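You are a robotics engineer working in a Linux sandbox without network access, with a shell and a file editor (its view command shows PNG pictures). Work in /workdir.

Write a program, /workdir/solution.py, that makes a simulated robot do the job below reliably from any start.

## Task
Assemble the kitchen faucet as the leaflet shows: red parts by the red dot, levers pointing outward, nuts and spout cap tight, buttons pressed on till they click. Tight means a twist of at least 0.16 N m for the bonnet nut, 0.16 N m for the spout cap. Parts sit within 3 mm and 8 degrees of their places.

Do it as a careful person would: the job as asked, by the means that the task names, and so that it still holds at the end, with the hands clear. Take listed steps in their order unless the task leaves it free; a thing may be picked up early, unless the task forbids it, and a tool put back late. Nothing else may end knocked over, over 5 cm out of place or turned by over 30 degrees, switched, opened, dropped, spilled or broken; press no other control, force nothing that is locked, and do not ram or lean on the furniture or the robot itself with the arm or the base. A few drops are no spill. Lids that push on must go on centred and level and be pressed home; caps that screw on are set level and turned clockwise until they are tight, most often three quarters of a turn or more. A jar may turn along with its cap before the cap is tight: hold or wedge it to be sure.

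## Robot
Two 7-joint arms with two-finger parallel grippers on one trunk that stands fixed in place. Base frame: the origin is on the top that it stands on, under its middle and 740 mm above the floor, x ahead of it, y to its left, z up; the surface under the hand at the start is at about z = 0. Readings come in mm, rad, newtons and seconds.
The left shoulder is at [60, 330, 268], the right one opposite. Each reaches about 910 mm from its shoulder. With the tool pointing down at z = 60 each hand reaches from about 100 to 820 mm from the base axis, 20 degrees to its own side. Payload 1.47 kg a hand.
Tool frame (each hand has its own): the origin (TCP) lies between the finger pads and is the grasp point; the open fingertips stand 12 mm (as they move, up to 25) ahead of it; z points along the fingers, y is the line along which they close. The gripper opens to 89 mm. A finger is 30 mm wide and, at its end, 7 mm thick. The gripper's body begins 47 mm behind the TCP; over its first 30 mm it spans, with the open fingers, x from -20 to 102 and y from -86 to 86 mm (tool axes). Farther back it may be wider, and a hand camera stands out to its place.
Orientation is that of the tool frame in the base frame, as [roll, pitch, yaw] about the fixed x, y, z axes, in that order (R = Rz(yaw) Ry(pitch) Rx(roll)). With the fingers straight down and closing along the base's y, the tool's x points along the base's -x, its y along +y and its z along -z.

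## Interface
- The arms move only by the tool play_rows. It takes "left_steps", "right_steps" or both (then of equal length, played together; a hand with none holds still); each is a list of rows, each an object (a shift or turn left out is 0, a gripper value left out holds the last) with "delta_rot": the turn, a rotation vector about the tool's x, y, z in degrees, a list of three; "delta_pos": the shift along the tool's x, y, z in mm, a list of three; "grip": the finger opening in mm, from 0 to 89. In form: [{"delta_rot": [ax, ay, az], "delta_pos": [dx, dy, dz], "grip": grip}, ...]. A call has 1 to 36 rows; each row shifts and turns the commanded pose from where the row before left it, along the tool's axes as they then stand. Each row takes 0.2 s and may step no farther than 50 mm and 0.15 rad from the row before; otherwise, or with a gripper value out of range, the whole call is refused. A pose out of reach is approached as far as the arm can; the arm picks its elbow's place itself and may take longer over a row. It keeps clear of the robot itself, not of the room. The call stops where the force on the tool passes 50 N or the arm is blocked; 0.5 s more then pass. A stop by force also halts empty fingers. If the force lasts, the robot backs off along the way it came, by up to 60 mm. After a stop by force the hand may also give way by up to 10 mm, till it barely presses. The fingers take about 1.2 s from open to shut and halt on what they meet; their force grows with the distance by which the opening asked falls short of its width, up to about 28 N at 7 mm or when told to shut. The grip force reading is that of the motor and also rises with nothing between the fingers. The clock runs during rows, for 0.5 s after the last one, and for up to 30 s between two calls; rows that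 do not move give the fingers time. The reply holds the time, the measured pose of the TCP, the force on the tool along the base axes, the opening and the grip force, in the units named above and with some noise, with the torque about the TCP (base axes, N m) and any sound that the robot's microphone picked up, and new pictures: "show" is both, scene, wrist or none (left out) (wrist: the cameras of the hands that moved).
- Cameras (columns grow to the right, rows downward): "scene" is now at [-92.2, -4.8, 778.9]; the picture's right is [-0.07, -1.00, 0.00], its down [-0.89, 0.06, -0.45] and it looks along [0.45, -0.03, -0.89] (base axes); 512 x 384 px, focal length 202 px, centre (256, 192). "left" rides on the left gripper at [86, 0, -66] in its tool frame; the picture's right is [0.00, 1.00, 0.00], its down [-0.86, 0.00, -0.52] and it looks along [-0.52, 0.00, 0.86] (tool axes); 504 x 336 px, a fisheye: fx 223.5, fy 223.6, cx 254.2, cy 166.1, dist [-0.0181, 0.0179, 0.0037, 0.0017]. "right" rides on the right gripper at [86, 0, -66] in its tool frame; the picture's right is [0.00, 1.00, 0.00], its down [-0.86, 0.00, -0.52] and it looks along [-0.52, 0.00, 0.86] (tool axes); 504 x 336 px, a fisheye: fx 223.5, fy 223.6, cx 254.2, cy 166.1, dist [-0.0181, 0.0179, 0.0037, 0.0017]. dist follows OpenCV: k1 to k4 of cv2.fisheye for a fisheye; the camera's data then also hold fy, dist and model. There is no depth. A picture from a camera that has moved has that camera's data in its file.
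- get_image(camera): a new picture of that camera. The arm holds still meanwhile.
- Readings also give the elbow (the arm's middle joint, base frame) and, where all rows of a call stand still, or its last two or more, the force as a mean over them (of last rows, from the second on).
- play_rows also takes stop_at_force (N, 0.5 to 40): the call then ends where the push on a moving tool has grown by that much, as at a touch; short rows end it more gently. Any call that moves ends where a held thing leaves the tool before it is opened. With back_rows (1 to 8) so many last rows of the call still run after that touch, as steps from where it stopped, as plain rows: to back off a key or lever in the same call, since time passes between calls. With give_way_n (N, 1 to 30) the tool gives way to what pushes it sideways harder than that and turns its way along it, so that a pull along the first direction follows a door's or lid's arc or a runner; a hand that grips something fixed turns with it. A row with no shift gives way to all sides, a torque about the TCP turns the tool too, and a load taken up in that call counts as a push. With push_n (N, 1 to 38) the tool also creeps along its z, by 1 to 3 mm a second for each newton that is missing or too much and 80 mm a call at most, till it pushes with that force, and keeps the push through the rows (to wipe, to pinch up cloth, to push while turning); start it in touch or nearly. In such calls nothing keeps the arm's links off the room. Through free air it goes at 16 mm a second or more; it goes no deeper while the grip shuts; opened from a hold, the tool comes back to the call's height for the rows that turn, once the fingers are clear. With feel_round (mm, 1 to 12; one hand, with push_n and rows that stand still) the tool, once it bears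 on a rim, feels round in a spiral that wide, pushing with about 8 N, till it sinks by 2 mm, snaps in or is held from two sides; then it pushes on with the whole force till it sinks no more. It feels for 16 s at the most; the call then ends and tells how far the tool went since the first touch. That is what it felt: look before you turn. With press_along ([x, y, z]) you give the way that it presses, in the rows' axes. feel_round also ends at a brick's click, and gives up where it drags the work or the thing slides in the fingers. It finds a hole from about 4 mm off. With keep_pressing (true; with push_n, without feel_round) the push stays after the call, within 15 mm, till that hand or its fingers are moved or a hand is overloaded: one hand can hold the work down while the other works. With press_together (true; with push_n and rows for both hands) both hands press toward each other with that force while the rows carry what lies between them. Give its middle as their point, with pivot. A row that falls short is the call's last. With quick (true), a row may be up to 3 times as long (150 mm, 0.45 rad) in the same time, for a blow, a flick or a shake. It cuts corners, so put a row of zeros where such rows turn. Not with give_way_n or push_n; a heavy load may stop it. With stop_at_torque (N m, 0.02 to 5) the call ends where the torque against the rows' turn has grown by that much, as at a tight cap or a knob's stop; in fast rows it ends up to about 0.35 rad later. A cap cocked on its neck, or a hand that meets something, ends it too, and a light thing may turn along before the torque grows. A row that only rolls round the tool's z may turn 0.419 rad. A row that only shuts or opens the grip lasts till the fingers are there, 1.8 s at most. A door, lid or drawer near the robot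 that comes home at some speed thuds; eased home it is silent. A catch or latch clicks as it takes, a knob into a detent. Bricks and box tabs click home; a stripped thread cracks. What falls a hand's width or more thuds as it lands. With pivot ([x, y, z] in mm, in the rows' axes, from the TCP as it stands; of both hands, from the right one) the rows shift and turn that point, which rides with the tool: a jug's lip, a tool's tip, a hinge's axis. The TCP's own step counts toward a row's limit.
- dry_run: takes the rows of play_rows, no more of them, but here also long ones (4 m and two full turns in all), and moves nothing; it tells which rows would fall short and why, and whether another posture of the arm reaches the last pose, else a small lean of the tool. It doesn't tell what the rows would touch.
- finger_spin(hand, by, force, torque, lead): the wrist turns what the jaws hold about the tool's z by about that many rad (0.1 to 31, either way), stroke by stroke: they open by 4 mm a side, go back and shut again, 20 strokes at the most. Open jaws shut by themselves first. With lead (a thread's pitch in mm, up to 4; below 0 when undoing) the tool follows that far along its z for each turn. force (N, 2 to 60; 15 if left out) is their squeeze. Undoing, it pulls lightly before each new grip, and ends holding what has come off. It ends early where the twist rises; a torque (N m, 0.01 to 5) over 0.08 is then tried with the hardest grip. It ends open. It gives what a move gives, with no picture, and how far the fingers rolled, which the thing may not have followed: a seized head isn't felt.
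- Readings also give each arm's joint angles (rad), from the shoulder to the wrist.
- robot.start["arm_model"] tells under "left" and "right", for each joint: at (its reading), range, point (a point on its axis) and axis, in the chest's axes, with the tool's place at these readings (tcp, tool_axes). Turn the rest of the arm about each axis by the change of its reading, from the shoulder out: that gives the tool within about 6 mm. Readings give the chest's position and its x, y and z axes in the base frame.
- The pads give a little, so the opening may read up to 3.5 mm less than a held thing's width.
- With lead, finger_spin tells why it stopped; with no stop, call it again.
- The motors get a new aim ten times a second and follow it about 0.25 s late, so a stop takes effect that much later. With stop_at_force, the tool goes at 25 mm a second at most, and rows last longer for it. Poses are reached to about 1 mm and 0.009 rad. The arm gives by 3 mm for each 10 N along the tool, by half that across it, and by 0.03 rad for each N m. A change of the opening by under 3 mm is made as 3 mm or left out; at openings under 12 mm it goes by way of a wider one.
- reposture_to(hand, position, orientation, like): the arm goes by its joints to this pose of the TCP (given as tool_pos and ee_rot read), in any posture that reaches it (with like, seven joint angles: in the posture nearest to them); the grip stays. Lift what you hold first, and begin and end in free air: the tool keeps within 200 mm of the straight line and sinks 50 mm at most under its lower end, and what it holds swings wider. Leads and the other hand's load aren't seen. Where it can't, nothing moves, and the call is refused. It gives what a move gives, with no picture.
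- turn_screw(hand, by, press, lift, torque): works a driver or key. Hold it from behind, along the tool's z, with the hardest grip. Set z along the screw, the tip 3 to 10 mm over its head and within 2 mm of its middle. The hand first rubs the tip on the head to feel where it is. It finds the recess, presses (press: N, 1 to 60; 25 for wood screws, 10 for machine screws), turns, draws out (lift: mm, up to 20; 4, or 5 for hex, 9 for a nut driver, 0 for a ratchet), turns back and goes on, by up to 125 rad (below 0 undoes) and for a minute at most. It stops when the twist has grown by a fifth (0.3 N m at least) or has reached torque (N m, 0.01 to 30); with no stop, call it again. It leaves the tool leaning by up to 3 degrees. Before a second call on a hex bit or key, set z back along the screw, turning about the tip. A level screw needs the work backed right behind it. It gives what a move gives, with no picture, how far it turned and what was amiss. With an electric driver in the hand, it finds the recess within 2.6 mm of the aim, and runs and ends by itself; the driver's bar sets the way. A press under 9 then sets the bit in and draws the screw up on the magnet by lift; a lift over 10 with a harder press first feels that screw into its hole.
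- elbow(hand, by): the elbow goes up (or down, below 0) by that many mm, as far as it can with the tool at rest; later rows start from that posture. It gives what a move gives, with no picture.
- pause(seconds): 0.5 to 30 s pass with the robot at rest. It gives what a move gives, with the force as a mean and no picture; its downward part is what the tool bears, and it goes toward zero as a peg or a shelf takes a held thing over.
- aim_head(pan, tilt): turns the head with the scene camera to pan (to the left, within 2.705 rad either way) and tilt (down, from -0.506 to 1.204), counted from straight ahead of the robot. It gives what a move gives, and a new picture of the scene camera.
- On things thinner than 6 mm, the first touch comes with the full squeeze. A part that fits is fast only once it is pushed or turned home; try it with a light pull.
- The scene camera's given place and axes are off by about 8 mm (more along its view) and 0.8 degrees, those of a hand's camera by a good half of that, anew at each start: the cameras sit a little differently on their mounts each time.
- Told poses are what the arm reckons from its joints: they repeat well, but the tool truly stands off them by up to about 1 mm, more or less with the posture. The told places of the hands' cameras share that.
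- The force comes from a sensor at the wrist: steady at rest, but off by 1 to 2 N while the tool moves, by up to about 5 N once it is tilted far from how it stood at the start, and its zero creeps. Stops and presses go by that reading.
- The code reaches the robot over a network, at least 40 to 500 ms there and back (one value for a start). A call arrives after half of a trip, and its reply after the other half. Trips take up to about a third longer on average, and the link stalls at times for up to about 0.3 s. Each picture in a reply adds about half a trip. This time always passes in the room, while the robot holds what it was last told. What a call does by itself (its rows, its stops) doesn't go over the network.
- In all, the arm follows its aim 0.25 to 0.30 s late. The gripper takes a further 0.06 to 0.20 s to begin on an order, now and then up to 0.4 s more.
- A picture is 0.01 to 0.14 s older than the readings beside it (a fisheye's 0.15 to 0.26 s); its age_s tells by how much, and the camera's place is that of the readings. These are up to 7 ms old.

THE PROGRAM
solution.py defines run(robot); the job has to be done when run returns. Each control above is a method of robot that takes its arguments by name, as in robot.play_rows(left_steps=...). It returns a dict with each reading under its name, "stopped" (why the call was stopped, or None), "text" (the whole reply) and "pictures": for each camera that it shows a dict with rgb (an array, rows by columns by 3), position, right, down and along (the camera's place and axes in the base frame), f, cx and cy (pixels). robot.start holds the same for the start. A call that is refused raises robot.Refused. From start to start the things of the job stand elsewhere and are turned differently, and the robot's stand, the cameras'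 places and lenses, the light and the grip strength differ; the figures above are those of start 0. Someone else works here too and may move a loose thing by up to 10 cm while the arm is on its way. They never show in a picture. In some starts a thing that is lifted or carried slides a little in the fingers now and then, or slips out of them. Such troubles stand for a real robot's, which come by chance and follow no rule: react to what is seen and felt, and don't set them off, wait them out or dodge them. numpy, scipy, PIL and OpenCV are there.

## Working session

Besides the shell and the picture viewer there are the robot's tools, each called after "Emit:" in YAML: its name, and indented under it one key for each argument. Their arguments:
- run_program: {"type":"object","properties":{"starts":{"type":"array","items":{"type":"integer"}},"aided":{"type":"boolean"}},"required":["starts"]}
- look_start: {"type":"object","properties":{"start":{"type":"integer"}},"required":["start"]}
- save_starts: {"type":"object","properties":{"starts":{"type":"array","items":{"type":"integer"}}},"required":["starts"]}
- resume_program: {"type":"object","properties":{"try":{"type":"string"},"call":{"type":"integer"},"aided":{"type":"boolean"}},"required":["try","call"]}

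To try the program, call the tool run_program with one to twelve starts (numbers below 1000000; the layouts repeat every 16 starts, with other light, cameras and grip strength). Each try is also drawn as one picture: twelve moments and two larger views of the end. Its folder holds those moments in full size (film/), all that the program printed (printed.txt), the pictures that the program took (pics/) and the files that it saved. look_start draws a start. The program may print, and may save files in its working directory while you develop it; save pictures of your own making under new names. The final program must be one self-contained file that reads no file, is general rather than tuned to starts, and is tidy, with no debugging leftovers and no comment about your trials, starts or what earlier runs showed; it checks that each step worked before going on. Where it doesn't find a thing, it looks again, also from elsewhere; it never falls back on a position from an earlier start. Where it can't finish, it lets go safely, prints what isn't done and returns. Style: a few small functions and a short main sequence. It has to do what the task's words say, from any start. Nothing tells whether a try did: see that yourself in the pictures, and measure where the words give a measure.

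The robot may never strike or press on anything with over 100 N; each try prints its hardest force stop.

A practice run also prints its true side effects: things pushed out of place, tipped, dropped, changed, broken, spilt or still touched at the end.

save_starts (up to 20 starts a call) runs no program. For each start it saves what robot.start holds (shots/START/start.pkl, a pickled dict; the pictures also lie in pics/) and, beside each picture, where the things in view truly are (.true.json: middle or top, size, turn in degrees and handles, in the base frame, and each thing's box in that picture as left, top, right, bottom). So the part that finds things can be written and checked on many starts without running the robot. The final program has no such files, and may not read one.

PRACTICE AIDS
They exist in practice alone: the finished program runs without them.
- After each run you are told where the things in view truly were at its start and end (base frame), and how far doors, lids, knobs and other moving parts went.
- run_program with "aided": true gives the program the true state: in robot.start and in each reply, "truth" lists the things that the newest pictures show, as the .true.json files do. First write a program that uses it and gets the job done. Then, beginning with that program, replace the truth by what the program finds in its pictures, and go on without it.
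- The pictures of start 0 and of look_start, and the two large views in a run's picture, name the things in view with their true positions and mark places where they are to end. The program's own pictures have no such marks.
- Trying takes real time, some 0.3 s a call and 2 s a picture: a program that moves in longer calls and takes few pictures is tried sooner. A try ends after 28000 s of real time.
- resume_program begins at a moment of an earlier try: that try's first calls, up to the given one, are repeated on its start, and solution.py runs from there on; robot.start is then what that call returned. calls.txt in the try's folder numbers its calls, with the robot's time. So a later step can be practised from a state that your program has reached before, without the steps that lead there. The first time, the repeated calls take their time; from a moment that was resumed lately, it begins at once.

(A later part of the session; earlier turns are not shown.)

```bash
cd /workdir; ls; ls dev | head -150; wc -l dev/p*.py
```

```text
dev
pics
runs
shots
solution.py
start0
M0.pkl
ba.py
base.py
cal0.pkl
cal1.pkl
cal10.pkl
cal11.pkl
cal12.pkl
cal13.pkl
cal14.pkl
cal15.pkl
cal2.pkl
cal3.pkl
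cal4.pkl
cal5.pkl
cal6.pkl
cal7.pkl
cal8.pkl
cal9.pkl
cand0.pkl
cand1.pkl
cand10.pkl
cand11.pkl
cand12.pkl
cand13.pkl
cand14.pkl
cand15.pkl
cand2.pkl
cand3.pkl
cand4.pkl
cand5.pkl
cand6.pkl
cand7.pkl
cand8.pkl
cand9.pkl
cand_a_0.pkl
cand_a_1.pkl
col.pkl
core0.py
data.py
e1.py
e2.py
e3.py
e4.py
e5.py
e6.py
ed.py
episodes.pkl
episodes.py
exper.py
fallen1600.pkl
fallen1607.pkl
feat_a.pkl
final_027.py
fur0.pkl
fur1.pkl
fur10.pkl
fur11.pkl
fur12.pkl
fur13.pkl
fur14.pkl
fur15.pkl
fur2.pkl
fur3.pkl
fur4.pkl
fur5.pkl
fur6.pkl
fur7.pkl
fur8.pkl
fur9.pkl
g1.py
hooks.py
known1600.pkl
known1607.pkl
lay.py
lg
m.png
m2.png
m3.png
mk.sh
mon.txt
mont.py
o1.txt
o2.txt
p1_geo.py
p2_view.py
p3_things.py
p4_find.py
p5_arm.py
p6_bench.py
p7_take.py
p8_fit.py
resume.txt
resumed.py
rp.py
s1.py
s2.py
sm
sp0.pkl
sp1.pkl
sp10.pkl
sp11.pkl
sp12.pkl
sp13.pkl
sp14.pkl
sp15.pkl
sp2.pkl
sp3.pkl
sp4.pkl
sp5.pkl
sp6.pkl
sp7.pkl
sp8.pkl
sp9.pkl
state.py
suffix.py
t1.py
t10.py
t11.py
t12.py
t13.py
t14.py
t15.py
t16.py
t17.py
t18.py
t19.py
t2.py
t20.py
t21.py
t22.py
t23.py
t24.py
t25.py
t26.py
t27.py
t28.py
t29.py
t3.py
t30.py
t31.py
t32.py
t33.py
t34.py
t35.py
t36.py
t37.py
t38.py
t39.py
  155 dev/p1_geo.py
  180 dev/p2_view.py
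  131 dev/p3_things.py
  118 dev/p4_find.py
  213 dev/p5_arm.py
  320 dev/p6_bench.py
  249 dev/p7_take.py
  238 dev/p8_fit.py
 1604 total
```

```bash
cd /workdir/dev; cat mk.sh; cat p1_*.py p2_*.py
```

```text
#!/bin/bash
cd /workdir
python3 - "$1" <<'P'
import glob,sys
s='\n\n\n'.join(open(f).read().strip('\n') for f in sorted(glob.glob('dev/p[1-8]_*.py')))+'\n'
open('solution.py','w').write(s if sys.argv[1]=='final' else s+open('dev/suffix.py').read())
P
python3 -c "exec(open('solution.py').read())" && wc solution.py
"""Assembles the kitchen faucet: finds the parts with the hand cameras and fits them in the leaflet's order."""
from collections import namedtuple
from copy import copy
from functools import lru_cache
from heapq import heappop, heappush
from itertools import islice, product

import cv2
import numpy as np
from scipy.ndimage import maximum_filter1d
from scipy.optimize import least_squares
from scipy.spatial import cKDTree
from scipy.spatial.transform import Rotation

# ---------------------------------------------------------------- poses (4 x 4, mm and degrees)


def shift(x=0.0, y=0.0, z=0.0):
    T = np.eye(4)
    T[:3, 3] = x, y, z
    return T


def twist(v):
    """Poses from [shift, rotation vector] in the last axis of v."""
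    v = np.asarray(v, float)
    T = np.zeros(v.shape[:-1] + (4, 4))
    T[..., :3, :3] = Rotation.from_rotvec(v[..., 3:], degrees=True).as_matrix()
    T[..., :3, 3], T[..., 3, 3] = v[..., :3], 1
    return T


def turn(x=0.0, y=0.0, z=0.0):
    return twist([0, 0, 0, x, y, z])


def untwist(T):
    return np.r_[T[:3, 3], Rotation.from_matrix(T[:3, :3]).as_rotvec(degrees=True)]


def apply(T, points):
    return points @ np.swapaxes(T[..., :3, :3], -1, -2) + T[..., None, :3, 3]


def place_of(T, point):
    return T[:3, :3] @ point + T[:3, 3]


def unit(v):
    return v / (np.linalg.norm(v, axis=-1, keepdims=True) + 1e-9)


def heading(v):
    return np.degrees(np.arctan2(v[1], v[0]))


def lean_of(axis):
    """The angle between an axis and the vertical."""
    return np.degrees(np.arccos(np.clip(axis[2], -1, 1)))


inv, norm = np.linalg.inv, np.linalg.norm
RANDOM = np.random.default_rng(0)
CROWDED = 1.3

# ---------------------------------------------------------------- shapes


def polygon(count):
    a = (np.arange(count) + 0.5) * 2 * np.pi / count
    return np.c_[np.cos(a), np.sin(a)]


ROUND, SQUARE, HEXAGON = polygon(24), polygon(4) * 2 ** 0.5, polygon(6) / 0.75 ** 0.5


def loft(colour, profile, section=ROUND, slot=0.0, at=np.eye(4)):
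    """A surface through rings of (radius, height) with that cross section, drawn apart along y by slot."""
    rings = [np.c_[r * section + [0, slot] * np.sign(section), np.full(len(section), z)] for r, z in profile]
    return colour, apply(at, np.array(rings))


def rod(colour, radius, z0, z1, **form):
    return loft(colour, [(0, z0), (radius, z0), (radius, z1), (0, z1)], **form)


def box(colour, x0, x1, y0, y1, z0, z1, at=np.eye(4)):
    middle = at @ shift((x0 + x1) / 2, (y0 + y1) / 2)
    return rod(colour, (x1 - x0) / 2, z0, z1, section=SQUARE * [1, (y1 - y0) / (x1 - x0)], at=middle)


def edge_samples(rings, spacing):
    """Points along a loft's edges, each with its direction and the normals of both faces."""
    ahead = np.roll(rings, -1, 1)
    normal = unit(np.cross(ahead[:-1] - rings[1:], ahead[1:] - rings[:-1]))
    padded = np.concatenate([normal[:1], normal, normal[-1:]])
    hoops = np.stack([rings, ahead, padded[:-1], padded[1:]], 2)
    ribs = np.stack([rings[:-1], rings[1:], normal, np.roll(normal, 1, 1)], 2)
    for a, b, left, right in np.concatenate([hoops, ribs]).reshape(-1, 4, 3):
        count = int(np.ceil(norm(b - a) / spacing - 0.05)) if left @ right < 0.9999 else 0
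        for f in (np.arange(count) + 0.5) / max(count, 1):
            yield a + f * (b - a), unit(b - a), left, right


class Shape:
    """A thing's surface: as coloured triangles, as the edges that a camera may see, and as points to keep off."""

    def __init__(self, *lofts, spacing=2.0):
        faces, colours = [], []
        for colour, rings in lofts:
            ahead = np.roll(rings, -1, 1)
            for corners in (rings[:-1], ahead[:-1], ahead[1:]), (rings[:-1], ahead[1:], rings[1:]):
                faces += list(np.stack(corners, 2).reshape(-1, 3, 3))
            colours += [colour] * (len(faces) - len(colours))
        faces = np.array(faces)
        area = norm(np.cross(faces[:, 1] - faces[:, 0], faces[:, 2] - faces[:, 0]), axis=1) / 2
        self.faces, self.colours, self.area = faces[area > 0.01], np.array(colours)[area > 0.01], area[area > 0.01]
        self.edges = np.array([e for _, rings in lofts for e in edge_samples(rings, spacing)])
        picked = np.searchsorted(np.cumsum(area), np.arange(1, area.sum(), 4 * spacing ** 2))
        inside = np.einsum('ij,ijk->ik', RANDOM.dirichlet([1, 1, 1], len(picked)), faces[picked])
        self.points = np.concatenate([self.edges[:, 0], inside])
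        self.middle = (self.points.min(0) + self.points.max(0)) / 2

    def joined(self, other, T):
        """This shape with the other one added at T."""
        whole, edges = copy(self), other.edges @ T[:3, :3].T
        edges[:, 0] += T[:3, 3]
        for name, more in dict(faces=apply(T, other.faces), points=apply(T, other.points), edges=edges,
                               colours=other.colours, area=other.area).items():
            setattr(whole, name, np.concatenate([getattr(self, name), more]))
        return whole

    def outline(self, eye, others=()):
        """The silhouette and crease points seen from eye, with their directions; thinned where they crowd together."""
        point, _, left, right = self.edges.transpose(1, 0, 2)
        a, b = ((eye - point) * left).sum(1) > 0, ((eye - point) * right).sum(1) > 0
        edges = self.edges[(a != b) | (a & ((left * right).sum(1) < 0.6))]
        lifted = edges[:, 0] + 0.15 * unit(edges[:, 2] + edges[:, 3])
        edges = edges[~hidden(eye, lifted, np.concatenate([self.faces, *others]))]
        keep = np.ones(len(edges), bool)
        for i, j in sorted(cKDTree(unit(edges[:, 0] - eye) * norm(self.middle - eye)).query_pairs(CROWDED)):
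            keep[j] &= not keep[i]
        return edges[keep, :2]


def hidden(eye, points, faces):
    """Which points lie behind one of the triangles."""
    a, b, c = (faces - eye).transpose(1, 0, 2)
    sides = np.array([np.cross(b, c), np.cross(c, a), np.cross(a, b)])
    volume, rays = (a * sides[0]).sum(1), np.float32(points - eye)
    sides = np.float32(sides[:, volume < -1e-6] / volume[volume < -1e-6, None]).transpose(0, 2, 1)
    shares = (some @ sides for some in np.array_split(rays, len(rays) // 100 + 1))
    return np.concatenate([((u >= 0) & (v >= 0) & (w >= 0) & (u + v + w > 1.001)).any(1) for u, v, w in shares])


# ---------------------------------------------------------------- pictures

MOUNT = shift(86.4, 0, -66.4) @ turn(y=-31.13) @ turn(z=90)


def fingertip(gap):
    """How far the fingertips stand ahead of the tool's origin."""
    return np.sqrt(55 ** 2 - ((gap - 18) / 2) ** 2) - 29.7


def finger_faces(gap):
    """Triangles that enclose what the hand camera sees of its own gripper, in the tool frame."""
    y, tip = gap / 2, fingertip(gap)
    side = [box('', -16, 16, y - 0.7, y + 9, tip - 45, tip + 1), box('', -17, 17, y, y + 30, tip - 70, tip - 36)]
    side = Shape(*side, spacing=100).faces
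    return np.concatenate([side, apply(turn(z=180), side)])


def slope_of(rgb):
    """The change of each colour along the columns and rows, as a share of the brightness around."""
    level = 32 * (cv2.GaussianBlur(rgb.mean(2), (0, 0), 4)[..., None] + 40)
    return np.dstack([cv2.Scharr(rgb, -1, 1, 0), cv2.Scharr(rgb, -1, 0, 1)]) / level


def grain_of(slope):
    """The edges' normals as vectors at twice their angle: near 1 long on an edge, near 0 elsewhere."""
    gx, gy = slope[..., :3], slope[..., 3:]
    grain = np.dstack([(gx * gx - gy * gy).mean(2), 2 * (gx * gy).mean(2)])
    return grain / (norm(grain, axis=2, keepdims=True) + 0.025 ** 2)


class View:
    """A picture from a hand camera; mount is that camera's own correction, shared by its views."""

    def __init__(self, picture, mount, gap):
        self.picture, self.mount, self.told = picture, mount, np.eye(4)
        self.told[:3] = np.transpose([picture[k] for k in ('right', 'down', 'along', 'position')])
        self.tool = self.told @ inv(MOUNT)
        self.fingers = apply(self.tool, finger_faces(gap))
        self.grey = np.median(picture['rgb'][20:230, 100:400], (0, 1)) + 5

    @property
    def rgb(self):
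        return cv2.GaussianBlur(np.float32(self.picture['rgb']), (0, 0), 0.7)

    @property
    @lru_cache(6)
    def slope(self):
        return slope_of(self.rgb)

    @property
    @lru_cache(10)
    def grain(self):
        return grain_of(self.slope)

    @property
    def camera(self):
        return self.told @ self.mount

    def pixels(self, points):
        """Where points given in the camera's frame show in the picture."""
        p = self.picture
        r = norm(points[..., :2], axis=-1) + 1e-9
        a = np.arctan2(r, points[..., 2])
        a = a * np.polyval([*p['dist'][::-1], 1], a * a)
        return points[..., :2] * (a / r)[..., None] * [p['f'], p['fy']] + [p['cx'], p['cy']]

    def project(self, T, points):
        return self.pixels(apply(inv(self.camera) @ T, points))

    def covers(self, uv):
        u, v = uv[..., 0] - self.picture['cx'], uv[..., 1] - self.picture['cy']
        return (np.hypot(u, v) < 243) & (v > -162) & (v < 128)

    def mask(self, others=()):
        """The pixels that the fingers or the other triangles take up."""
        mask = np.zeros(self.picture['rgb'].shape[:2], np.uint8)
        faces = apply(inv(self.camera), np.concatenate([self.fingers, *others]))
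        faces = faces[(faces[..., 2] > 0).any(1)]
        rims = faces[:, :, None] + (np.roll(faces, -1, 1) - faces)[:, :, None] * np.arange(6)[:, None] / 6
        for rim in np.int32(np.round(self.pixels(rims.reshape(-1, 18, 3)))):
            cv2.fillPoly(mask, [rim], 255)
        return cv2.dilate(mask, np.ones((5, 5)))

    def showing(self, rgb):
        view = copy(self)
        view.picture = {**self.picture, 'rgb': np.uint8(rgb)}
        return view

    def without(self, things):
        """This view with the things, each given by its triangles, painted out."""
        mask = cv2.dilate(self.mask(things) & ~self.mask(), np.ones((3, 3)))
        return self.showing(cv2.inpaint(np.ascontiguousarray(self.picture['rgb']), mask, 3, cv2.INPAINT_TELEA))

    def news(self, earlier):
        """This view with only what has changed, if one of the earlier views is from the same place."""
        for view in earlier:
            if all(abs(untwist(inv(view.told) @ self.told)) < (4, 4, 4, 1, 1, 1)):
                now, then, near = self.rgb / self.grey, view.rgb / view.grey, np.ones((5, 5))
                changed = np.maximum(now - cv2.dilate(then, near), cv2.erode(then, near) - now).max(2) > 0.25
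                share = cv2.GaussianBlur(cv2.dilate(np.float32(changed), np.ones((15, 15))), (0, 0), 3)[..., None]
                return self.showing(share * self.picture['rgb'] + (1 - share) * (self.grey - 5))
        return self

    def outline(self, shape, T, others=()):
        """The edge points of shape at T that this picture should show, with their directions."""
        back = inv(T)
        edges = shape.outline((back @ self.camera)[:3, 3], [apply(back, f) for f in (self.fingers, *others)])
        return edges[self.covers(self.project(T, edges[:, 0]))]

    def trace(self, T, edges):
        """The pixels of edge points, and the unit normals of the edges there."""
        uv = self.project(T, edges[:, 0])
        along = unit(self.project(T, edges[:, 0] + edges[:, 1]) - uv)
        return uv, along[..., ::-1] * [1, -1]


def sample(image, uv):
    if not uv.size:
        return np.zeros(uv.shape[:-1] + image.shape[2:])
    flat = np.float32(uv).reshape(-1, uv.shape[-2] if uv.ndim > 2 else 1, 2)
    return cv2.remap(image, flat, None, cv2.INTER_LINEAR).reshape(uv.shape[:-1] + image.shape[2:])


def agreement(view, T, edges):
    """For each edge point and pose: 1 where the picture has an edge running the same way, -1 across."""
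    uv, n = view.trace(T, edges)
    grain = sample(view.grain, uv)
    return grain[..., 0] * (n[..., 0] ** 2 - n[..., 1] ** 2) + grain[..., 1] * 2 * n[..., 0] * n[..., 1]


def nearest_edges(view, T, edges, reach):
    """For each edge point: the pixel of the picture's edge close by, its normal, and a weight."""
    uv, n = view.trace(T, edges)
    steps = np.arange(-reach - 1, reach + 1.1, 0.5)
    slope = sample(view.slope, uv[:, None] + steps[:, None] * n[:, None])
    across = norm(slope[..., :3] * n[:, None, :1] + slope[..., 3:] * n[:, None, 1:], axis=-1)
    purity = (across / (norm(slope, axis=-1) + 1e-9))[:, 1:-1] ** 4
    before, here, after = across[:, :-2], across[:, 1:-1], across[:, 2:]
    merit = (here >= before) * (here > after) * purity * here / (here + 0.06)
    best = np.arange(len(uv)), (merit * np.exp(-(steps[1:-1] / reach) ** 2)).argmax(1)
    peak = steps[1:-1][best[1]] + np.clip((after - before) / (4 * abs(2 * here - before - after) + 1e-9), -0.25, 0.25)[best]
    return uv + peak[:, None] * n, n, merit[best]


def adjust(shape, views, pose_in, count, reaches=(4, 3, 2, 1.5), others=()):
    """Finds the count numbers x (each about 1 in size) with which shape at pose_in(x, view) fits the pictures."""
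    x = np.zeros(count)
    for reach in reaches:
        edges = [view.outline(shape, pose_in(x, view), others) for view in views]
        found = [nearest_edges(view, pose_in(x, view), e, reach) for view, e in zip(views, edges)]

        def misfit(x):
            miss = [(((view.project(pose_in(x, view), e[:, 0]) - uv) * n).sum(1), weight)
                    for view, e, (uv, n, weight) in zip(views, edges, found)]
            return np.concatenate([x] + [m * np.sqrt(w / (1 + abs(m) * 4 / reach) ** 1.5) for m, w in miss])

        x = least_squares(misfit, x, xtol=1e-3, ftol=1e-4, max_nfev=12).x
    return x


def refine(shape, T, views, spread, frame=None, **options):
    """The pose near T that fits best; spread says how far it may shift along and turn about the frame's axes."""
    frame = shift(*place_of(T, shape.middle)) if frame is None else frame
    free = np.diag(spread)[np.flatnonzero(spread)]

    def pose_in(x, view=None):
        return frame @ twist(x @ free) @ inv(frame) @ T

    return pose_in(adjust(shape, views, pose_in, len(free), **options))


def seek(shape, T, views, spread, frame=None, others=()):
    """Like refine, but first tries many poses up to twice the spread away."""
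    frame = shift(*place_of(T, shape.middle)) if frame is None else frame
    steps = RANDOM.uniform(-2, 2, (3000, 6)) * (np.array(spread) > 0)
    poses = frame @ twist(steps * spread) @ inv(frame) @ T
    marks = np.concatenate([agreement(view, poses, view.outline(shape, T, others)) for view in views], 1)
    best = poses[np.argmax(marks.sum(1) / (marks.shape[1] + 1) - 0.005 * (steps ** 2).sum(1))]
    return refine(shape, best, views, np.minimum(spread, 2), frame, others=others, reaches=(3, 2, 1.5))
```

```bash
cd /workdir/dev; cat p3_*.py p4_*.py
```

```text
# ---------------------------------------------------------------- the things of the job

SOCKET_Y, DOT = 102.0, (-16, 61.2, 62.3)
KEY = np.array([(1, 0.87), (0.63, 1.24)] * 4)[[0, 1, 1, 0] * 2] * np.sign(polygon(8))


def patch(colour, radius, z, **form):
    """A flat mark, or the mouth of a hole, on a level face."""
    return loft(colour, [(radius, z), (radius, z + 0.02), (0, z + 0.02)], **form)


def pillar(colour, radius, z0, z1, **form):
    """A rod that grows out of another face."""
    return loft(colour, [(radius + 0.3, z0), (radius, z0), (radius, z1), (0, z1)], **form)


def sleeve(colour, inner, outer, z0, z1):
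    return loft(colour, [(inner, z0 + 1), (inner, z0), (outer, z0), (outer, z1), (inner, z1), (inner, z0 + 1)])


def cartridge(colour):
    return Shape(loft(colour, [(0, 0), (6.2, 0), (7.5, 2.5), (7.5, 21)], section=KEY),
                 rod('brass', 12.1, 21, 23.7), pillar(colour, 6.9, 23.7, 36),
                 rod('brass', 3.9, 36, 51, section=SQUARE), rod('brass', 2.6, 51, 60))


def button(colour):
    return Shape(loft(colour, [(0, 0), (10.55, 0), (10.55, 10), (6, 11.8), (0, 12.6)]), patch('', 4.1, 0, at=turn(x=180)))


def valve_seat(side):
    at = shift(0, side * SOCKET_Y)
    return (pillar('brass', 13.4, 62.3, 83.6, at=at), patch('', 7.85, 83.6, section=KEY, at=at),
            patch('', 4.6, 0, at=shift(*np.multiply(DOT, [1, side, 1]))))


FAUCET = Shape(box('', -55, 55, -160, 160, 30, 46.4), *(box('', -55, 55, y, y + 24, 0, 30) for y in (-160, 136)),
               loft('', [(28, 47.5), (27.7, 47.5), (27.7, 61.3), (26.7, 62.3), (0, 62.3)], slot=102.4),
               loft('brass', [(13.65, 62.3), (13.35, 62.3), (13.35, 125.8), (7.7, 125.8), (7.7, 70), (0, 70)]),
               *valve_seat(1), *valve_seat(-1), spacing=3)
RACK = Shape(box('brass', -22, 22, -85, 85, 0, 15.8), patch('', 6.4, 15.8),
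             *(patch('', 10.5, 15.8, at=shift(0, y)) for y in (-58, 58)), spacing=4)
STAND = Shape(box('brass', -35, 35, -35, 35, 0, 10.5), box('brass', -35, 15, -165, -35, 0, 10.5),
              pillar('brass', 11.3, 10.5, 47.3), box('brass', -35, -9, -161, -136, 10.5, 60), spacing=4)
LEAFLET = Shape(box('white', 0, 0.5, -210, 210, 0, 297, at=shift(z=3.5) @ turn(y=30)), spacing=6)
TRUNK = Shape(rod('', 50, 0, 12), rod('', 38, 12, 80), box('', -100, 72, -27, 27, 80, 108),
              box('', -32, 14, -17, 17, 0, 450, at=shift(z=108) @ turn(y=-4)),
              *(loft('', [(66, 0), (66, 12), (46, 12), (46, 190), (62, 230), (62, 330), (0, 330)], at=shift(60, y))
                for y in (-330, 330)), spacing=7)


def resting(shape, R, floor=0.0):
    """The pose in which shape, turned by R, lies on the floor around the origin."""
    points = apply(R, shape.points)
    return shift(*-(points.min(0) + points.max(0))[:2] / 2, floor - points[:, 2].min()) @ R


class Handle:
    """A stretch of a part for the fingers: that wide, and between the heights in band along the z of at.

    They close along its y, turned by one of the yaws.
    """

    def __init__(self, width, band, yaws=range(0, 360, 15), at=np.eye(4)):
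        self.width, self.band, self.yaws, self.at = width, band, yaws, at


class Kind:
    """A kind of part.

    handles: it is fitted by the first one; the others, and its ends, serve to pick it up when it has fallen over.
    heights: of its foot on the faucet: seated, where the fit gets close, and clear of all that it slides over.
    least: the merit and the tint from which on it counts as seen.
    period: it looks the same after that turn about its axis (0: it is round).
    pitches: how far it may be nose down when upright; on a bare table it rests at the last one.
    reversible: it fits either way up.
    holder: how far it has to rise straight up to come free of what it may stand in.
    """

    def __init__(self, name, shape, handles, heights, least, period=0, pitches=(0,), reversible=False, holder=5):
        self.name, self.shape, self.least, self.period, self.holder = name, shape, least, period, holder
        self.height = shape.points[norm(shape.points[:, :2], axis=1) < 22, 2].max()
        self.handles = handles + [Handle(self.height, (-6, 6), (0, 180), shift(z=self.height / 2) @ turn(x=90))]
        self.width, self.rest = handles[0].width, resting(shape, turn(y=pitches[-1]))
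        self.seated, self.gate, self.clear = heights
        self.upright = [turn(y=pitch) for pitch in pitches]
        rolls = (45, 76, 90, 104, 180, -45, -76, -90, -104)[:9 if period == 360 else 4 if reversible else 5]
        self.fallen = [turn(x=roll) @ turn(y=pitches[-1] * (roll == 180)) for roll in rolls]

    def rests(self, tilts, floors):
        """For each tilt and floor: the part lying there, turned in all ways that look different."""
        step = np.clip(250 / norm(self.shape.points - self.shape.middle, axis=1).max(), 4, 12)
        return [[turn(z=yaw) @ resting(self.shape, R, floor)
                 for yaw in np.arange(0, (self.period or 1) if abs(R[2, 2]) > 0.999 else 360, step)]
                for R in tilts for floor in floors]


CARTRIDGES = {colour: Kind(colour + ' cartridge', cartridge(colour),
                           [Handle(7.8, (37.5, 51), range(0, 360, 90)), Handle(24.2, (20.5, 24.5))],
                           (62.8, 83.6, 102), (0.27, 0.12), period=180, holder=20) for colour in ('red', 'blue')}
BUTTONS = {colour: Kind(colour + ' button', button(colour), [Handle(21, (2, 11.3))], (119.5, 123, 141), (0.6, 0.6))
           for colour in ('red', 'blue')}
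NUT = Kind('nut', Shape(rod('brass', 17.05, 0, 15.1, section=HEXAGON), patch('', 8.1, 15.1), patch('', 13.5, 0, at=turn(x=180))),
           [Handle(34.1, (2.5, 15.1), range(30, 360, 60)), Handle(37, (0, 15.1), range(0, 360, 60))],
           (79.5, 88, 136), (0.52, 0.55), period=60)
BELL = Kind('bell', Shape(loft('steel', [(23, 30), (24.5, 0), (25.7, 0), (24.6, 20), (23.7, 33), (18, 38), (15, 39.9),
                                         (7.5, 39.9), (7.5, 36), (0, 36)])),
            [Handle(49.4, (15, 33)), Handle(50.5, (0, 18))], (62.3, 88, 136), (0.48, 0.75))
DIVERTER = Kind('diverter', Shape(loft('white', [(0, 0), (4.6, 0), (6.05, 2.5), (6.05, 18), (9.5, 18), (9.5, 27), (0, 27)])),
                [Handle(19, (19.3, 27))], (108.3, 125.8, 143), (0.55, 0.5))
RING = Kind('ring', Shape(sleeve('white', 14.85, 21.7, 0, 9.1)), [Handle(43.4, (2, 9.1))],
            (62.3, 125.8, 150), (0.68, 0.55), reversible=True)
TUBE = shift(z=8.5) @ turn(y=64.8)
SPOUT = Kind('spout', Shape(sleeve('steel', 13.85, 20.2, 0, 41.2), loft('steel', [(8.9, 19), (8.9, 155)], at=TUBE),
                            rod('steel', 11.85, 51.3, 84.2, at=shift(150)), rod('', 8.9, 48.9, 51.3, at=shift(150)), spacing=3),
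             [Handle(40.4, (33.3, 41.2), (90, 270)), *(Handle(17.8, (s - 14, s + 14), at=TUBE) for s in (70, 95))],
             (71.5, 125.8, 150), (0.5, 0.5), period=360, pitches=(0, 8, 15, 24, 20), holder=20)
CAP = Kind('cap', Shape(loft('steel', [(15.6, 12), (15.6, 0), (20, 0), (20, 25.7), (19.1, 29.4), (12, 31), (0, 32)])),
           [Handle(40, (8, 29))], (116, 125.8, 150), (0.55, 0.75))
LEVER = Kind('lever', Shape(rod('steel', 12.9, 0, 15.3), box('steel', 11, 64.6, -6, 6, 0.2, 9.9),
                            patch('', 4, 15.3, section=SQUARE), patch('', 5.1, 0, section=SQUARE, at=turn(x=180))),
             [Handle(26, (2, 15.3)), Handle(10, (18, 46), (90, 270), shift(z=5) @ turn(y=90)),
              Handle(12, (1, 9.9), (0, 180), shift(30)),
              *(Handle(77.5, (1, 9.9), (90, 270), turn(z=yaw) @ shift(25.85)) for yaw in (0, -6, 6))],
             (102.2, 123, 141), (0.5, 0.7), period=360)

# The leaflet's steps: a kind of part, and its place (1: by the red dot, -1: by the blue dot, 0: the middle post).
STEPS = [(CARTRIDGES['red'], 1), (CARTRIDGES['blue'], -1), (NUT, 1), (NUT, -1), (BELL, 1), (BELL, -1), (DIVERTER, 0),
         (RING, 0), (SPOUT, 0), (CAP, 0), (LEVER, 1), (LEVER, -1), (BUTTONS['red'], 1), (BUTTONS['blue'], -1)]


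# ---------------------------------------------------------------- finding things


class Overhead:
    """The edges of many pictures, laid onto level planes over a patch of the table."""
    CELL, RISE, LEVELS, RAYS = 2.0, 4.0, 40, 200

    def __init__(self, views, low, high, blind=()):
        self.low, size = np.array(low), np.int32((np.subtract(high, low)) / self.CELL)
        total = np.zeros((self.LEVELS, size[1], size[0], 3), np.float32)
        rays = np.dstack([*np.meshgrid(*[np.arange(-300, 301) / self.RAYS] * 2), -np.ones((601, 601))])
        for view in views:
            eye = view.camera[:3, 3]
            uv = view.project(shift(*eye), rays)
            weight = view.covers(uv) * (sample(view.mask(blind), uv) == 0) / norm(rays, axis=2) ** 3
            layer = np.float32(np.dstack([grain_of(slope_of(sample(view.rgb, uv))), np.ones((601, 601))]) * weight[..., None])
            for level, plane in enumerate(total):
                zoom = self.RAYS / max(eye[2] - level * self.RISE, 30)
                warp = np.c_[np.eye(2) * zoom * self.CELL, (self.low - eye[:2]) * zoom + 300]
                plane += cv2.warpAffine(layer, warp, size, flags=cv2.INTER_LINEAR | cv2.WARP_INVERSE_MAP)
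        self.grain = np.array([np.int8(125 * np.array([a, b]) / (weight + 0.15)) for a, b, weight in map(cv2.split, total)])

    def match(self, edges, rest):
        """How well the edges of a thing, turned as in rest, fit at each cell."""
        point, along = apply(rest, edges[:, 0]), edges[:, 1] @ rest[:3, :3].T
        score = np.zeros(self.grain.shape[2:], np.float32)
        rows, columns = score.shape
        cells = np.int32(np.round(point / [self.CELL, self.CELL, self.RISE]))
        for (i, j, level), angle in zip(cells, 2 * np.arctan2(along[:, 1], along[:, 0])):
            a, b = self.grain[max(level, 0), :, max(j, 0):rows + j, max(i, 0):columns + i]
            part = cv2.addWeighted(a, np.cos(angle), b, np.sin(angle), 0, dtype=cv2.CV_32F)
            score[max(-j, 0):rows - j, max(-i, 0):columns - i] -= part
        return score / (125 * len(edges) + 1)

    def peaks(self, shape, rests, count=40):
        """The best places for shape as (score, pose); the rests are one pose, turned about the vertical."""
        edges = shape.outline(inv(rests[0])[:3] @ [20, 30, 3000, 1])
        level, height = abs(edges[:, 1] @ rests[0][2, :3]) < 0.9, apply(rests[0], edges[:, 0])[:, 2]
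        edges = edges[level & (height < self.RISE * (self.LEVELS - 1))]
        best, which = np.zeros(self.grain.shape[2:], np.float32), np.zeros(self.grain.shape[2:], int)
        for index, rest in enumerate(rests):
            score = self.match(edges[::len(edges) // 120 + 1], rest)
            which[score > best] = index
            best = np.maximum(best, score)
        cells = np.argwhere((best == cv2.dilate(best, np.ones((13, 13)))) & (best > 0.05))
        cells = sorted(map(tuple, cells), key=lambda cell: -best[cell])[:count]
        return [(best[c], shift(*self.low + np.multiply(c[::-1], self.CELL)) @ rests[which[c]]) for c in cells]


def nearest_views(views, point, count):
    """The closest views in which the fingers leave the point free."""
    free = [v for v in views if v.covers(v.project(shift(*point), np.zeros((1, 3))))[0]
            and not hidden(v.camera[:3, 3], point[None], v.fingers)[0]]
    return sorted(free, key=lambda v: norm(v.camera[:3, 3] - point))[:count]


def marks(shape, T, views, others=()):
    """How well each point on the outline of shape at T shows in the views: 1 at best, about 0 by chance."""
    return np.concatenate([[]] + [agreement(v, T, v.outline(shape, T, others)).ravel() for v in views])


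def merit(shape, T, views, others=()):
    points = marks(shape, T, views, others)
    return points.sum() / (len(points) + 10)


def crispness(shape, T, view, others=()):
    """How exactly the outline of shape, at its best near T, meets the picture's edges; it tells near likenesses apart."""
    T = refine(shape, T, [view], [1.5, 1.5, 0, 0, 0, 1], others=others, reaches=(4, 2.5, 1.5))
    edges = view.outline(shape, T, others)
    uv, _, weight = nearest_edges(view, T, edges, 2)
    return weight @ np.exp(-2 * ((uv - view.project(T, edges[:, 0])) ** 2).sum(1)) / (len(edges) + 10) ** 0.85


def hues(rgb):
    """Which of the colours, given relative to the table's grey, count as each named colour."""
    warm, yellow = -np.diff(np.log(rgb + 0.15)).T
    plain = (abs(warm) < 0.22) & (abs(yellow) < 0.28)
    return {'red': warm > 0.42, 'blue': yellow < -0.15, 'steel': plain, 'white': plain & (rgb.min(1) > 1.25),
            'brass': (yellow > 0.22) & (warm < 0.7) | (rgb.min(1) > 2.2)}


def tint(shape, T, views, others=()):
    """The share of the shape's faces that show in their own colour, for the colour that shows least."""
    middle = shape.faces.mean(1)
    normal = unit(np.cross(shape.faces[:, 1] - shape.faces[:, 0], shape.faces[:, 2] - shape.faces[:, 0]))
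    seen, right = np.zeros((2, len(middle)))
    for view in views:
        eye = (inv(T) @ view.camera)[:3, 3]
        uv, size = view.project(T, middle), shape.area * (normal * unit(eye - middle)).sum(1)
        cover = np.concatenate([shape.faces] + [apply(inv(T), f) for f in (view.fingers, *others)])
        size *= (size > 0) * view.covers(uv) * ~hidden(eye, middle + 0.2 * normal, cover)
        seen += size
        for colour, shows in hues(sample(view.rgb, uv) / view.grey).items():
            right += size * shows * (shape.colours == colour)
    return min(right[shape.colours == c].sum() / (seen[shape.colours == c].sum() + 1)
               for c in set(shape.colours) - {''})


def calibrate(views, faucet):
    """Corrects the views' camera mounts by the faucet's looks; returns the faucet's pose."""
    views = [view for view in views if len(view.outline(FAUCET, faucet)) > 150]
    mounts = list({id(view.mount): view.mount for view in views}.values())

    def correction(x, mount):
        index = 3 + 6 * [m is mount for m in mounts].index(True)
        return twist(x[index:index + 6] * [3, 3, 3, 0.5, 0.5, 0.5])

    def placed(x):
        return faucet @ shift(*3 * x[:2]) @ turn(z=x[2])

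    def pose_in(x, view):
        return view.camera @ inv(view.camera @ correction(x, view.mount)) @ placed(x)

    x = adjust(FAUCET, views, pose_in, 3 + 6 * len(mounts), reaches=(5, 4, 3, 2, 1.5))
    for mount in mounts:
        mount[:] = mount @ correction(x, mount)
    return placed(x)
```

```bash
cd /workdir/dev; cat p5_*.py
```

```text
# ---------------------------------------------------------------- the arms

DOWN = turn(y=180)


class Trouble(Exception):
    """A step did not go as it should."""


class Hopeless(Trouble):
    """A trouble that trying again will not mend."""


def line(a, b, step=40.0):
    """Poses on the straight way from a to b."""
    move = untwist(inv(a) @ b)
    count = int(max(norm(move[:3]) / step, norm(move[3:]) / min(step / 2, 8))) + 1
    return [a @ twist(move * (i + 1) / count) for i in range(count)]


class Arm:
    """One arm with its hand and camera; load is the part in its fingers, and held that part's pose in the tool frame."""

    def __init__(self, robot, side):
        self.robot, self.side, self.outward = robot, side, 1 if side == 'left' else -1
        self.base = shift(60, 330 * self.outward)
        self.mount, self.bias = np.eye(4), np.zeros(3)
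        self.load, self.held, self.held_gap, self.shut, self.snapped = None, None, 0.0, False, False
        self.read(robot.start)

    def read(self, reply):
        """Takes in a reply. The camera's data tell the pose more exactly than the tool's reading does."""
        self.reply, self.gap = reply, reply[self.side + '_finger_gap']
        self.joints = np.degrees(reply[self.side + '_joint angles'])
        place = np.array(reply[self.side + '_tool_pos'])
        if self.side in reply['pictures']:
            self.view = View(reply['pictures'][self.side], self.mount, self.gap)
            self.bias = self.view.tool[:3, 3] - place
        self.pose = shift(*place + self.bias)
        self.pose[:3, :3] = Rotation.from_euler('xyz', reply[self.side + '_ee_rot']).as_matrix()

    def call(self, name, **options):
        """Calls the robot; tells whether nothing stopped the arm."""
        self.read(getattr(self.robot, name)(**options))
        self.snapped |= 'heard: snap' in self.reply['text']
        if self.load:
            self.load.pose = self.pose @ self.held
            if self.gap < max(self.held_gap / 2, self.held_gap - 7):
                part, self.load = self.load, None
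                raise Trouble(f'the {part.kind.name} has slipped out')
        return not self.reply['stopped']

    def rows(self, poses, **more):
        moves = [untwist(inv(a) @ b).tolist() for a, b in zip([self.pose] + poses, poses)]
        return [dict(delta_pos=move[:3], delta_rot=move[3:], **more) for move in moves]

    def play(self, poses, grip=None, **options):
        """Goes through the poses; tells whether nothing stopped the arm."""
        rows = self.rows(poses) if grip is None else self.rows(poses, grip=float(grip))
        return all((i == 0 or self.miss(poses[i - 1]) < 10)
                   and self.call('play_rows', **{self.side + '_steps': rows[i:i + 36]}, **options) for i in range(0, len(rows), 36))

    def reaches(self, poses):
        rows = self.rows(poses[::-(len(poses) // 36 + 1)][::-1])
        return 'every row is in reach' in self.robot.dry_run(**{self.side + '_steps': rows})['text']

    def move(self, goal, step=40.0, **options):
        return self.play(line(self.pose, goal, step), **options)

    def grip(self, opening):
        self.play([self.pose], grip=np.clip(opening, 0, 89))

    def squeeze(self, width):
        """Grips with the full force, but not so far that empty fingers would stretch into the table."""
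        self.shut = True
        self.grip(width - 14)

    def release(self):
        self.load = None
        if self.shut:
            self.grip(self.gap + 14.5)
        self.shut = False

    def reposture(self, goal):
        """Goes to the goal by the joints, and ends with the elbow up and the wrist in the middle of its range."""
        orientation = Rotation.from_matrix(goal[:3, :3]).as_euler('xyz')
        self.call('reposture_to', hand=self.side, position=goal[:3, 3].tolist(), orientation=orientation.tolist(),
                  like=[0, -0.4, 0, 2, 0, 1.5, 0])

    def look(self):
        self.play([self.pose], show='wrist')
        return self.view

    def miss(self, goal):
        return norm(goal[:3, 3] - self.pose[:3, 3])

    def boxes(self, opening):
        """Boxes in the tool frame that enclose the hand and its load."""
        if not self.load:
            return hand_boxes(opening)
        points = apply(self.held, self.load.shape.points)
        return np.concatenate([hand_boxes(opening), [(points.min(0), points.max(0))]])

    def polar(self, T):
        """A tool pose about the shoulder: bearing, radius, height, lean (two numbers) and the wrist's roll."""
        place = T[:3, 3] - self.base[:3, 3]
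        R = turn(z=-heading(place)) @ T
        lean = unit(np.cross([0, 0, -1], R[:3, 2])) * lean_of(-R[:3, 2])
        roll = heading((turn(*-lean) @ R @ DOWN)[:, 0]) % 360
        return np.array([heading(place), norm(place[:2]), place[2], lean[0], lean[1], roll])

    def unpolar(self, bearing, radius, height, lean_x, lean_y, roll):
        return self.base @ turn(z=bearing) @ shift(radius, 0, height) @ turn(lean_x, lean_y) @ turn(z=roll) @ DOWN

    def over(self, point, height, roll=180, radii=(0, np.inf)):
        """The tool pointing down over a point, or as near to that as the range of radii allows."""
        bearing, radius = self.polar(shift(*point))[:2]
        return self.unpolar(bearing, np.clip(radius, *radii), height, 0, 0, roll)

    def arc(self, a, b, step=40.0):
        """Poses from a, near the present pose, to b: round the shoulder, and within the wrist's range."""
        a, b = self.polar(a), self.polar(b)
        a[5] += 360 * round((180 + self.outward * self.joints[6] - a[5]) / 360)
        d = b - a
        length = norm([np.radians(d[0]) * max(a[1], b[1]), d[1], d[2]])
        angle = abs(d[0] + d[5]) + norm(d[3:5]) + np.radians(max(norm(a[3:5]), norm(b[3:5]))) * abs(d[0])
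        count = int(max(length / step, angle / min(step / 2, 8))) + 1
        return [self.unpolar(*a + d * (i + 1) / count) for i in range(count)]

    def strain(self, T):
        """How awkward a tool pose is for this arm: 0 at best, infinite if it is surely out of reach."""
        _, _, _, lean_x, lean_y, roll = self.polar(T)
        wrist = place_of(T, [0, 0, -230]) - self.base[:3, 3]
        radius, lean = norm(wrist[:2]), np.hypot(lean_x, lean_y)
        apart = norm(wrist[:2] + [0, 2 * self.base[1, 3]])
        if abs(roll - 180) > 145 or not 215 < radius < 690 or lean > 62 or abs(heading(wrist)) > 115 or apart < 215:
            return np.inf
        return (max(0, 260 - radius) / 8 + max(0, radius - 520) / 30 + ((roll - 180) / 90) ** 2 + lean / 10
                + max(0, -self.outward * heading(wrist) - 60) / 10 + max(0, 320 - apart) / 10)


# ---------------------------------------------------------------- room for the hand


@lru_cache(100)
def hand_boxes(gap):
    """Boxes (lowest corner, highest corner) that enclose the hand, in the tool frame."""
    y, tip = gap / 2, fingertip(gap)
    finger = [((-15.5, y, tip - 8), (15.5, y + 7.5, tip)), ((-17, y, tip - 45), (17, y + 13, tip - 8)),
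              ((-18, y, -36), (18, y + 30, -19)), ((-20, y, -85), (20, 56 + 0.36 * gap, -32))]
    body = [((-22, -52, -75), (22, 52, -47)), ((-37, -52, -165), (37, 52, -70)), ((-48, -48, -300), (48, 48, -160)),
            ((72, -15, -102), (111, 15, -64)), ((30, -10, -130), (90, 10, -85)), ((-57, -16, -124), (-30, 16, -78))]
    return np.array(finger + [((a[0], -b[1], a[2]), (b[0], -a[1], b[2])) for a, b in finger] + body)


def hover(tool, gap):
    """The pose behind a grasp from which the hand looks at a part and goes in."""
    return tool @ shift(z=-max(45, 70 - place_of(tool, [0, 0, fingertip(gap)])[2]))


def lowest(T, boxes):
    """The height of the lowest corner of the boxes, with the tool at T."""
    return (boxes * T[2, :3]).min(1).sum(1).min() + T[2, 3]


def clearance(T, boxes, points, most=30):
    """The distance from the boxes, with the tool at T, to the nearest point, if that is less than most."""
    local, (low, high) = np.float32(inv(T)[:3, :3] @ points.T + inv(T)[:3, 3:]), np.float32(boxes).swapaxes(0, 1)[..., None]
    local = local.compress(((local > low.min(0) - most) & (local < high.max(0) + most)).all(0), 1)
    gaps = np.maximum(np.maximum(low - local, local - high), 0)
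    return np.sqrt(np.einsum('bxn,bxn->bn', gaps, gaps).min(initial=most ** 2))


def overlap(T, boxes, points, room):
    """How far the tool at T has to rise, so that the boxes have that much room there and all the way up."""
    corners = apply(T, np.array([list(product(*box.T)) for box in boxes + [[-room], [room]]]))
    up, rise = T[2, :3] + 1e-6, 0.0
    for (low, high), least, most in zip(boxes, corners.min(1), corners.max(1)):
        x, y, z = points.T
        local = apply(inv(T), points[(x > least[0]) & (x < most[0]) & (y > least[1]) & (y < most[1]) & (z > least[2])])
        a, b = (local - low + room) / up, (local - high - room) / up
        enter, leave = np.minimum(a, b).max(1), np.maximum(a, b).min(1)
        rise = leave[enter < leave].max(initial=rise)
    return rise


def outlet(T, boxes, points):
    """The nearest pose back along the tool's axis from which the hand can rise freely; None if there is none."""
    room = min(clearance(T, boxes, points), 10) - 2
    for pose in (T @ shift(z=-back) for back in range(0, 200, 10)):
        if clearance(pose, boxes, points) < room:
            break
        if room <= 0 or not overlap(pose, boxes, points, 0.6 * room):
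            return pose
    return None


def route(arm, goal, boxes, points):
    """A way to the goal that keeps off the points, and with a load stays low; None if there is none."""
    a, b = (outlet(T, boxes, points) for T in (arm.pose, goal))
    if a is None or b is None:
        return None
    across = [a] + arm.arc(a, b, 13)
    if arm.load:
        across = [shift(z=min(a[2, 3], b[2, 3]) - T[2, 3]) @ T for T in across]
    over, under = np.transpose([(overlap(T, boxes, points, 14), lowest(T, boxes)) for T in across])
    for floor in 42 if arm.load else 65, 130, 210, 300:
        raised = [shift(z=rise) @ T for rise, T in zip(maximum_filter1d(np.maximum(over, floor - under), 7), across)]
        stops = [arm.pose, a, *raised[:-1:3], raised[-1], b, goal]
        way = [T for leg in zip(stops, stops[1:]) for T in line(*leg)]
        if max(T[2, 3] for T in way) < 480 and arm.reaches(way):
            return way
    return None
```

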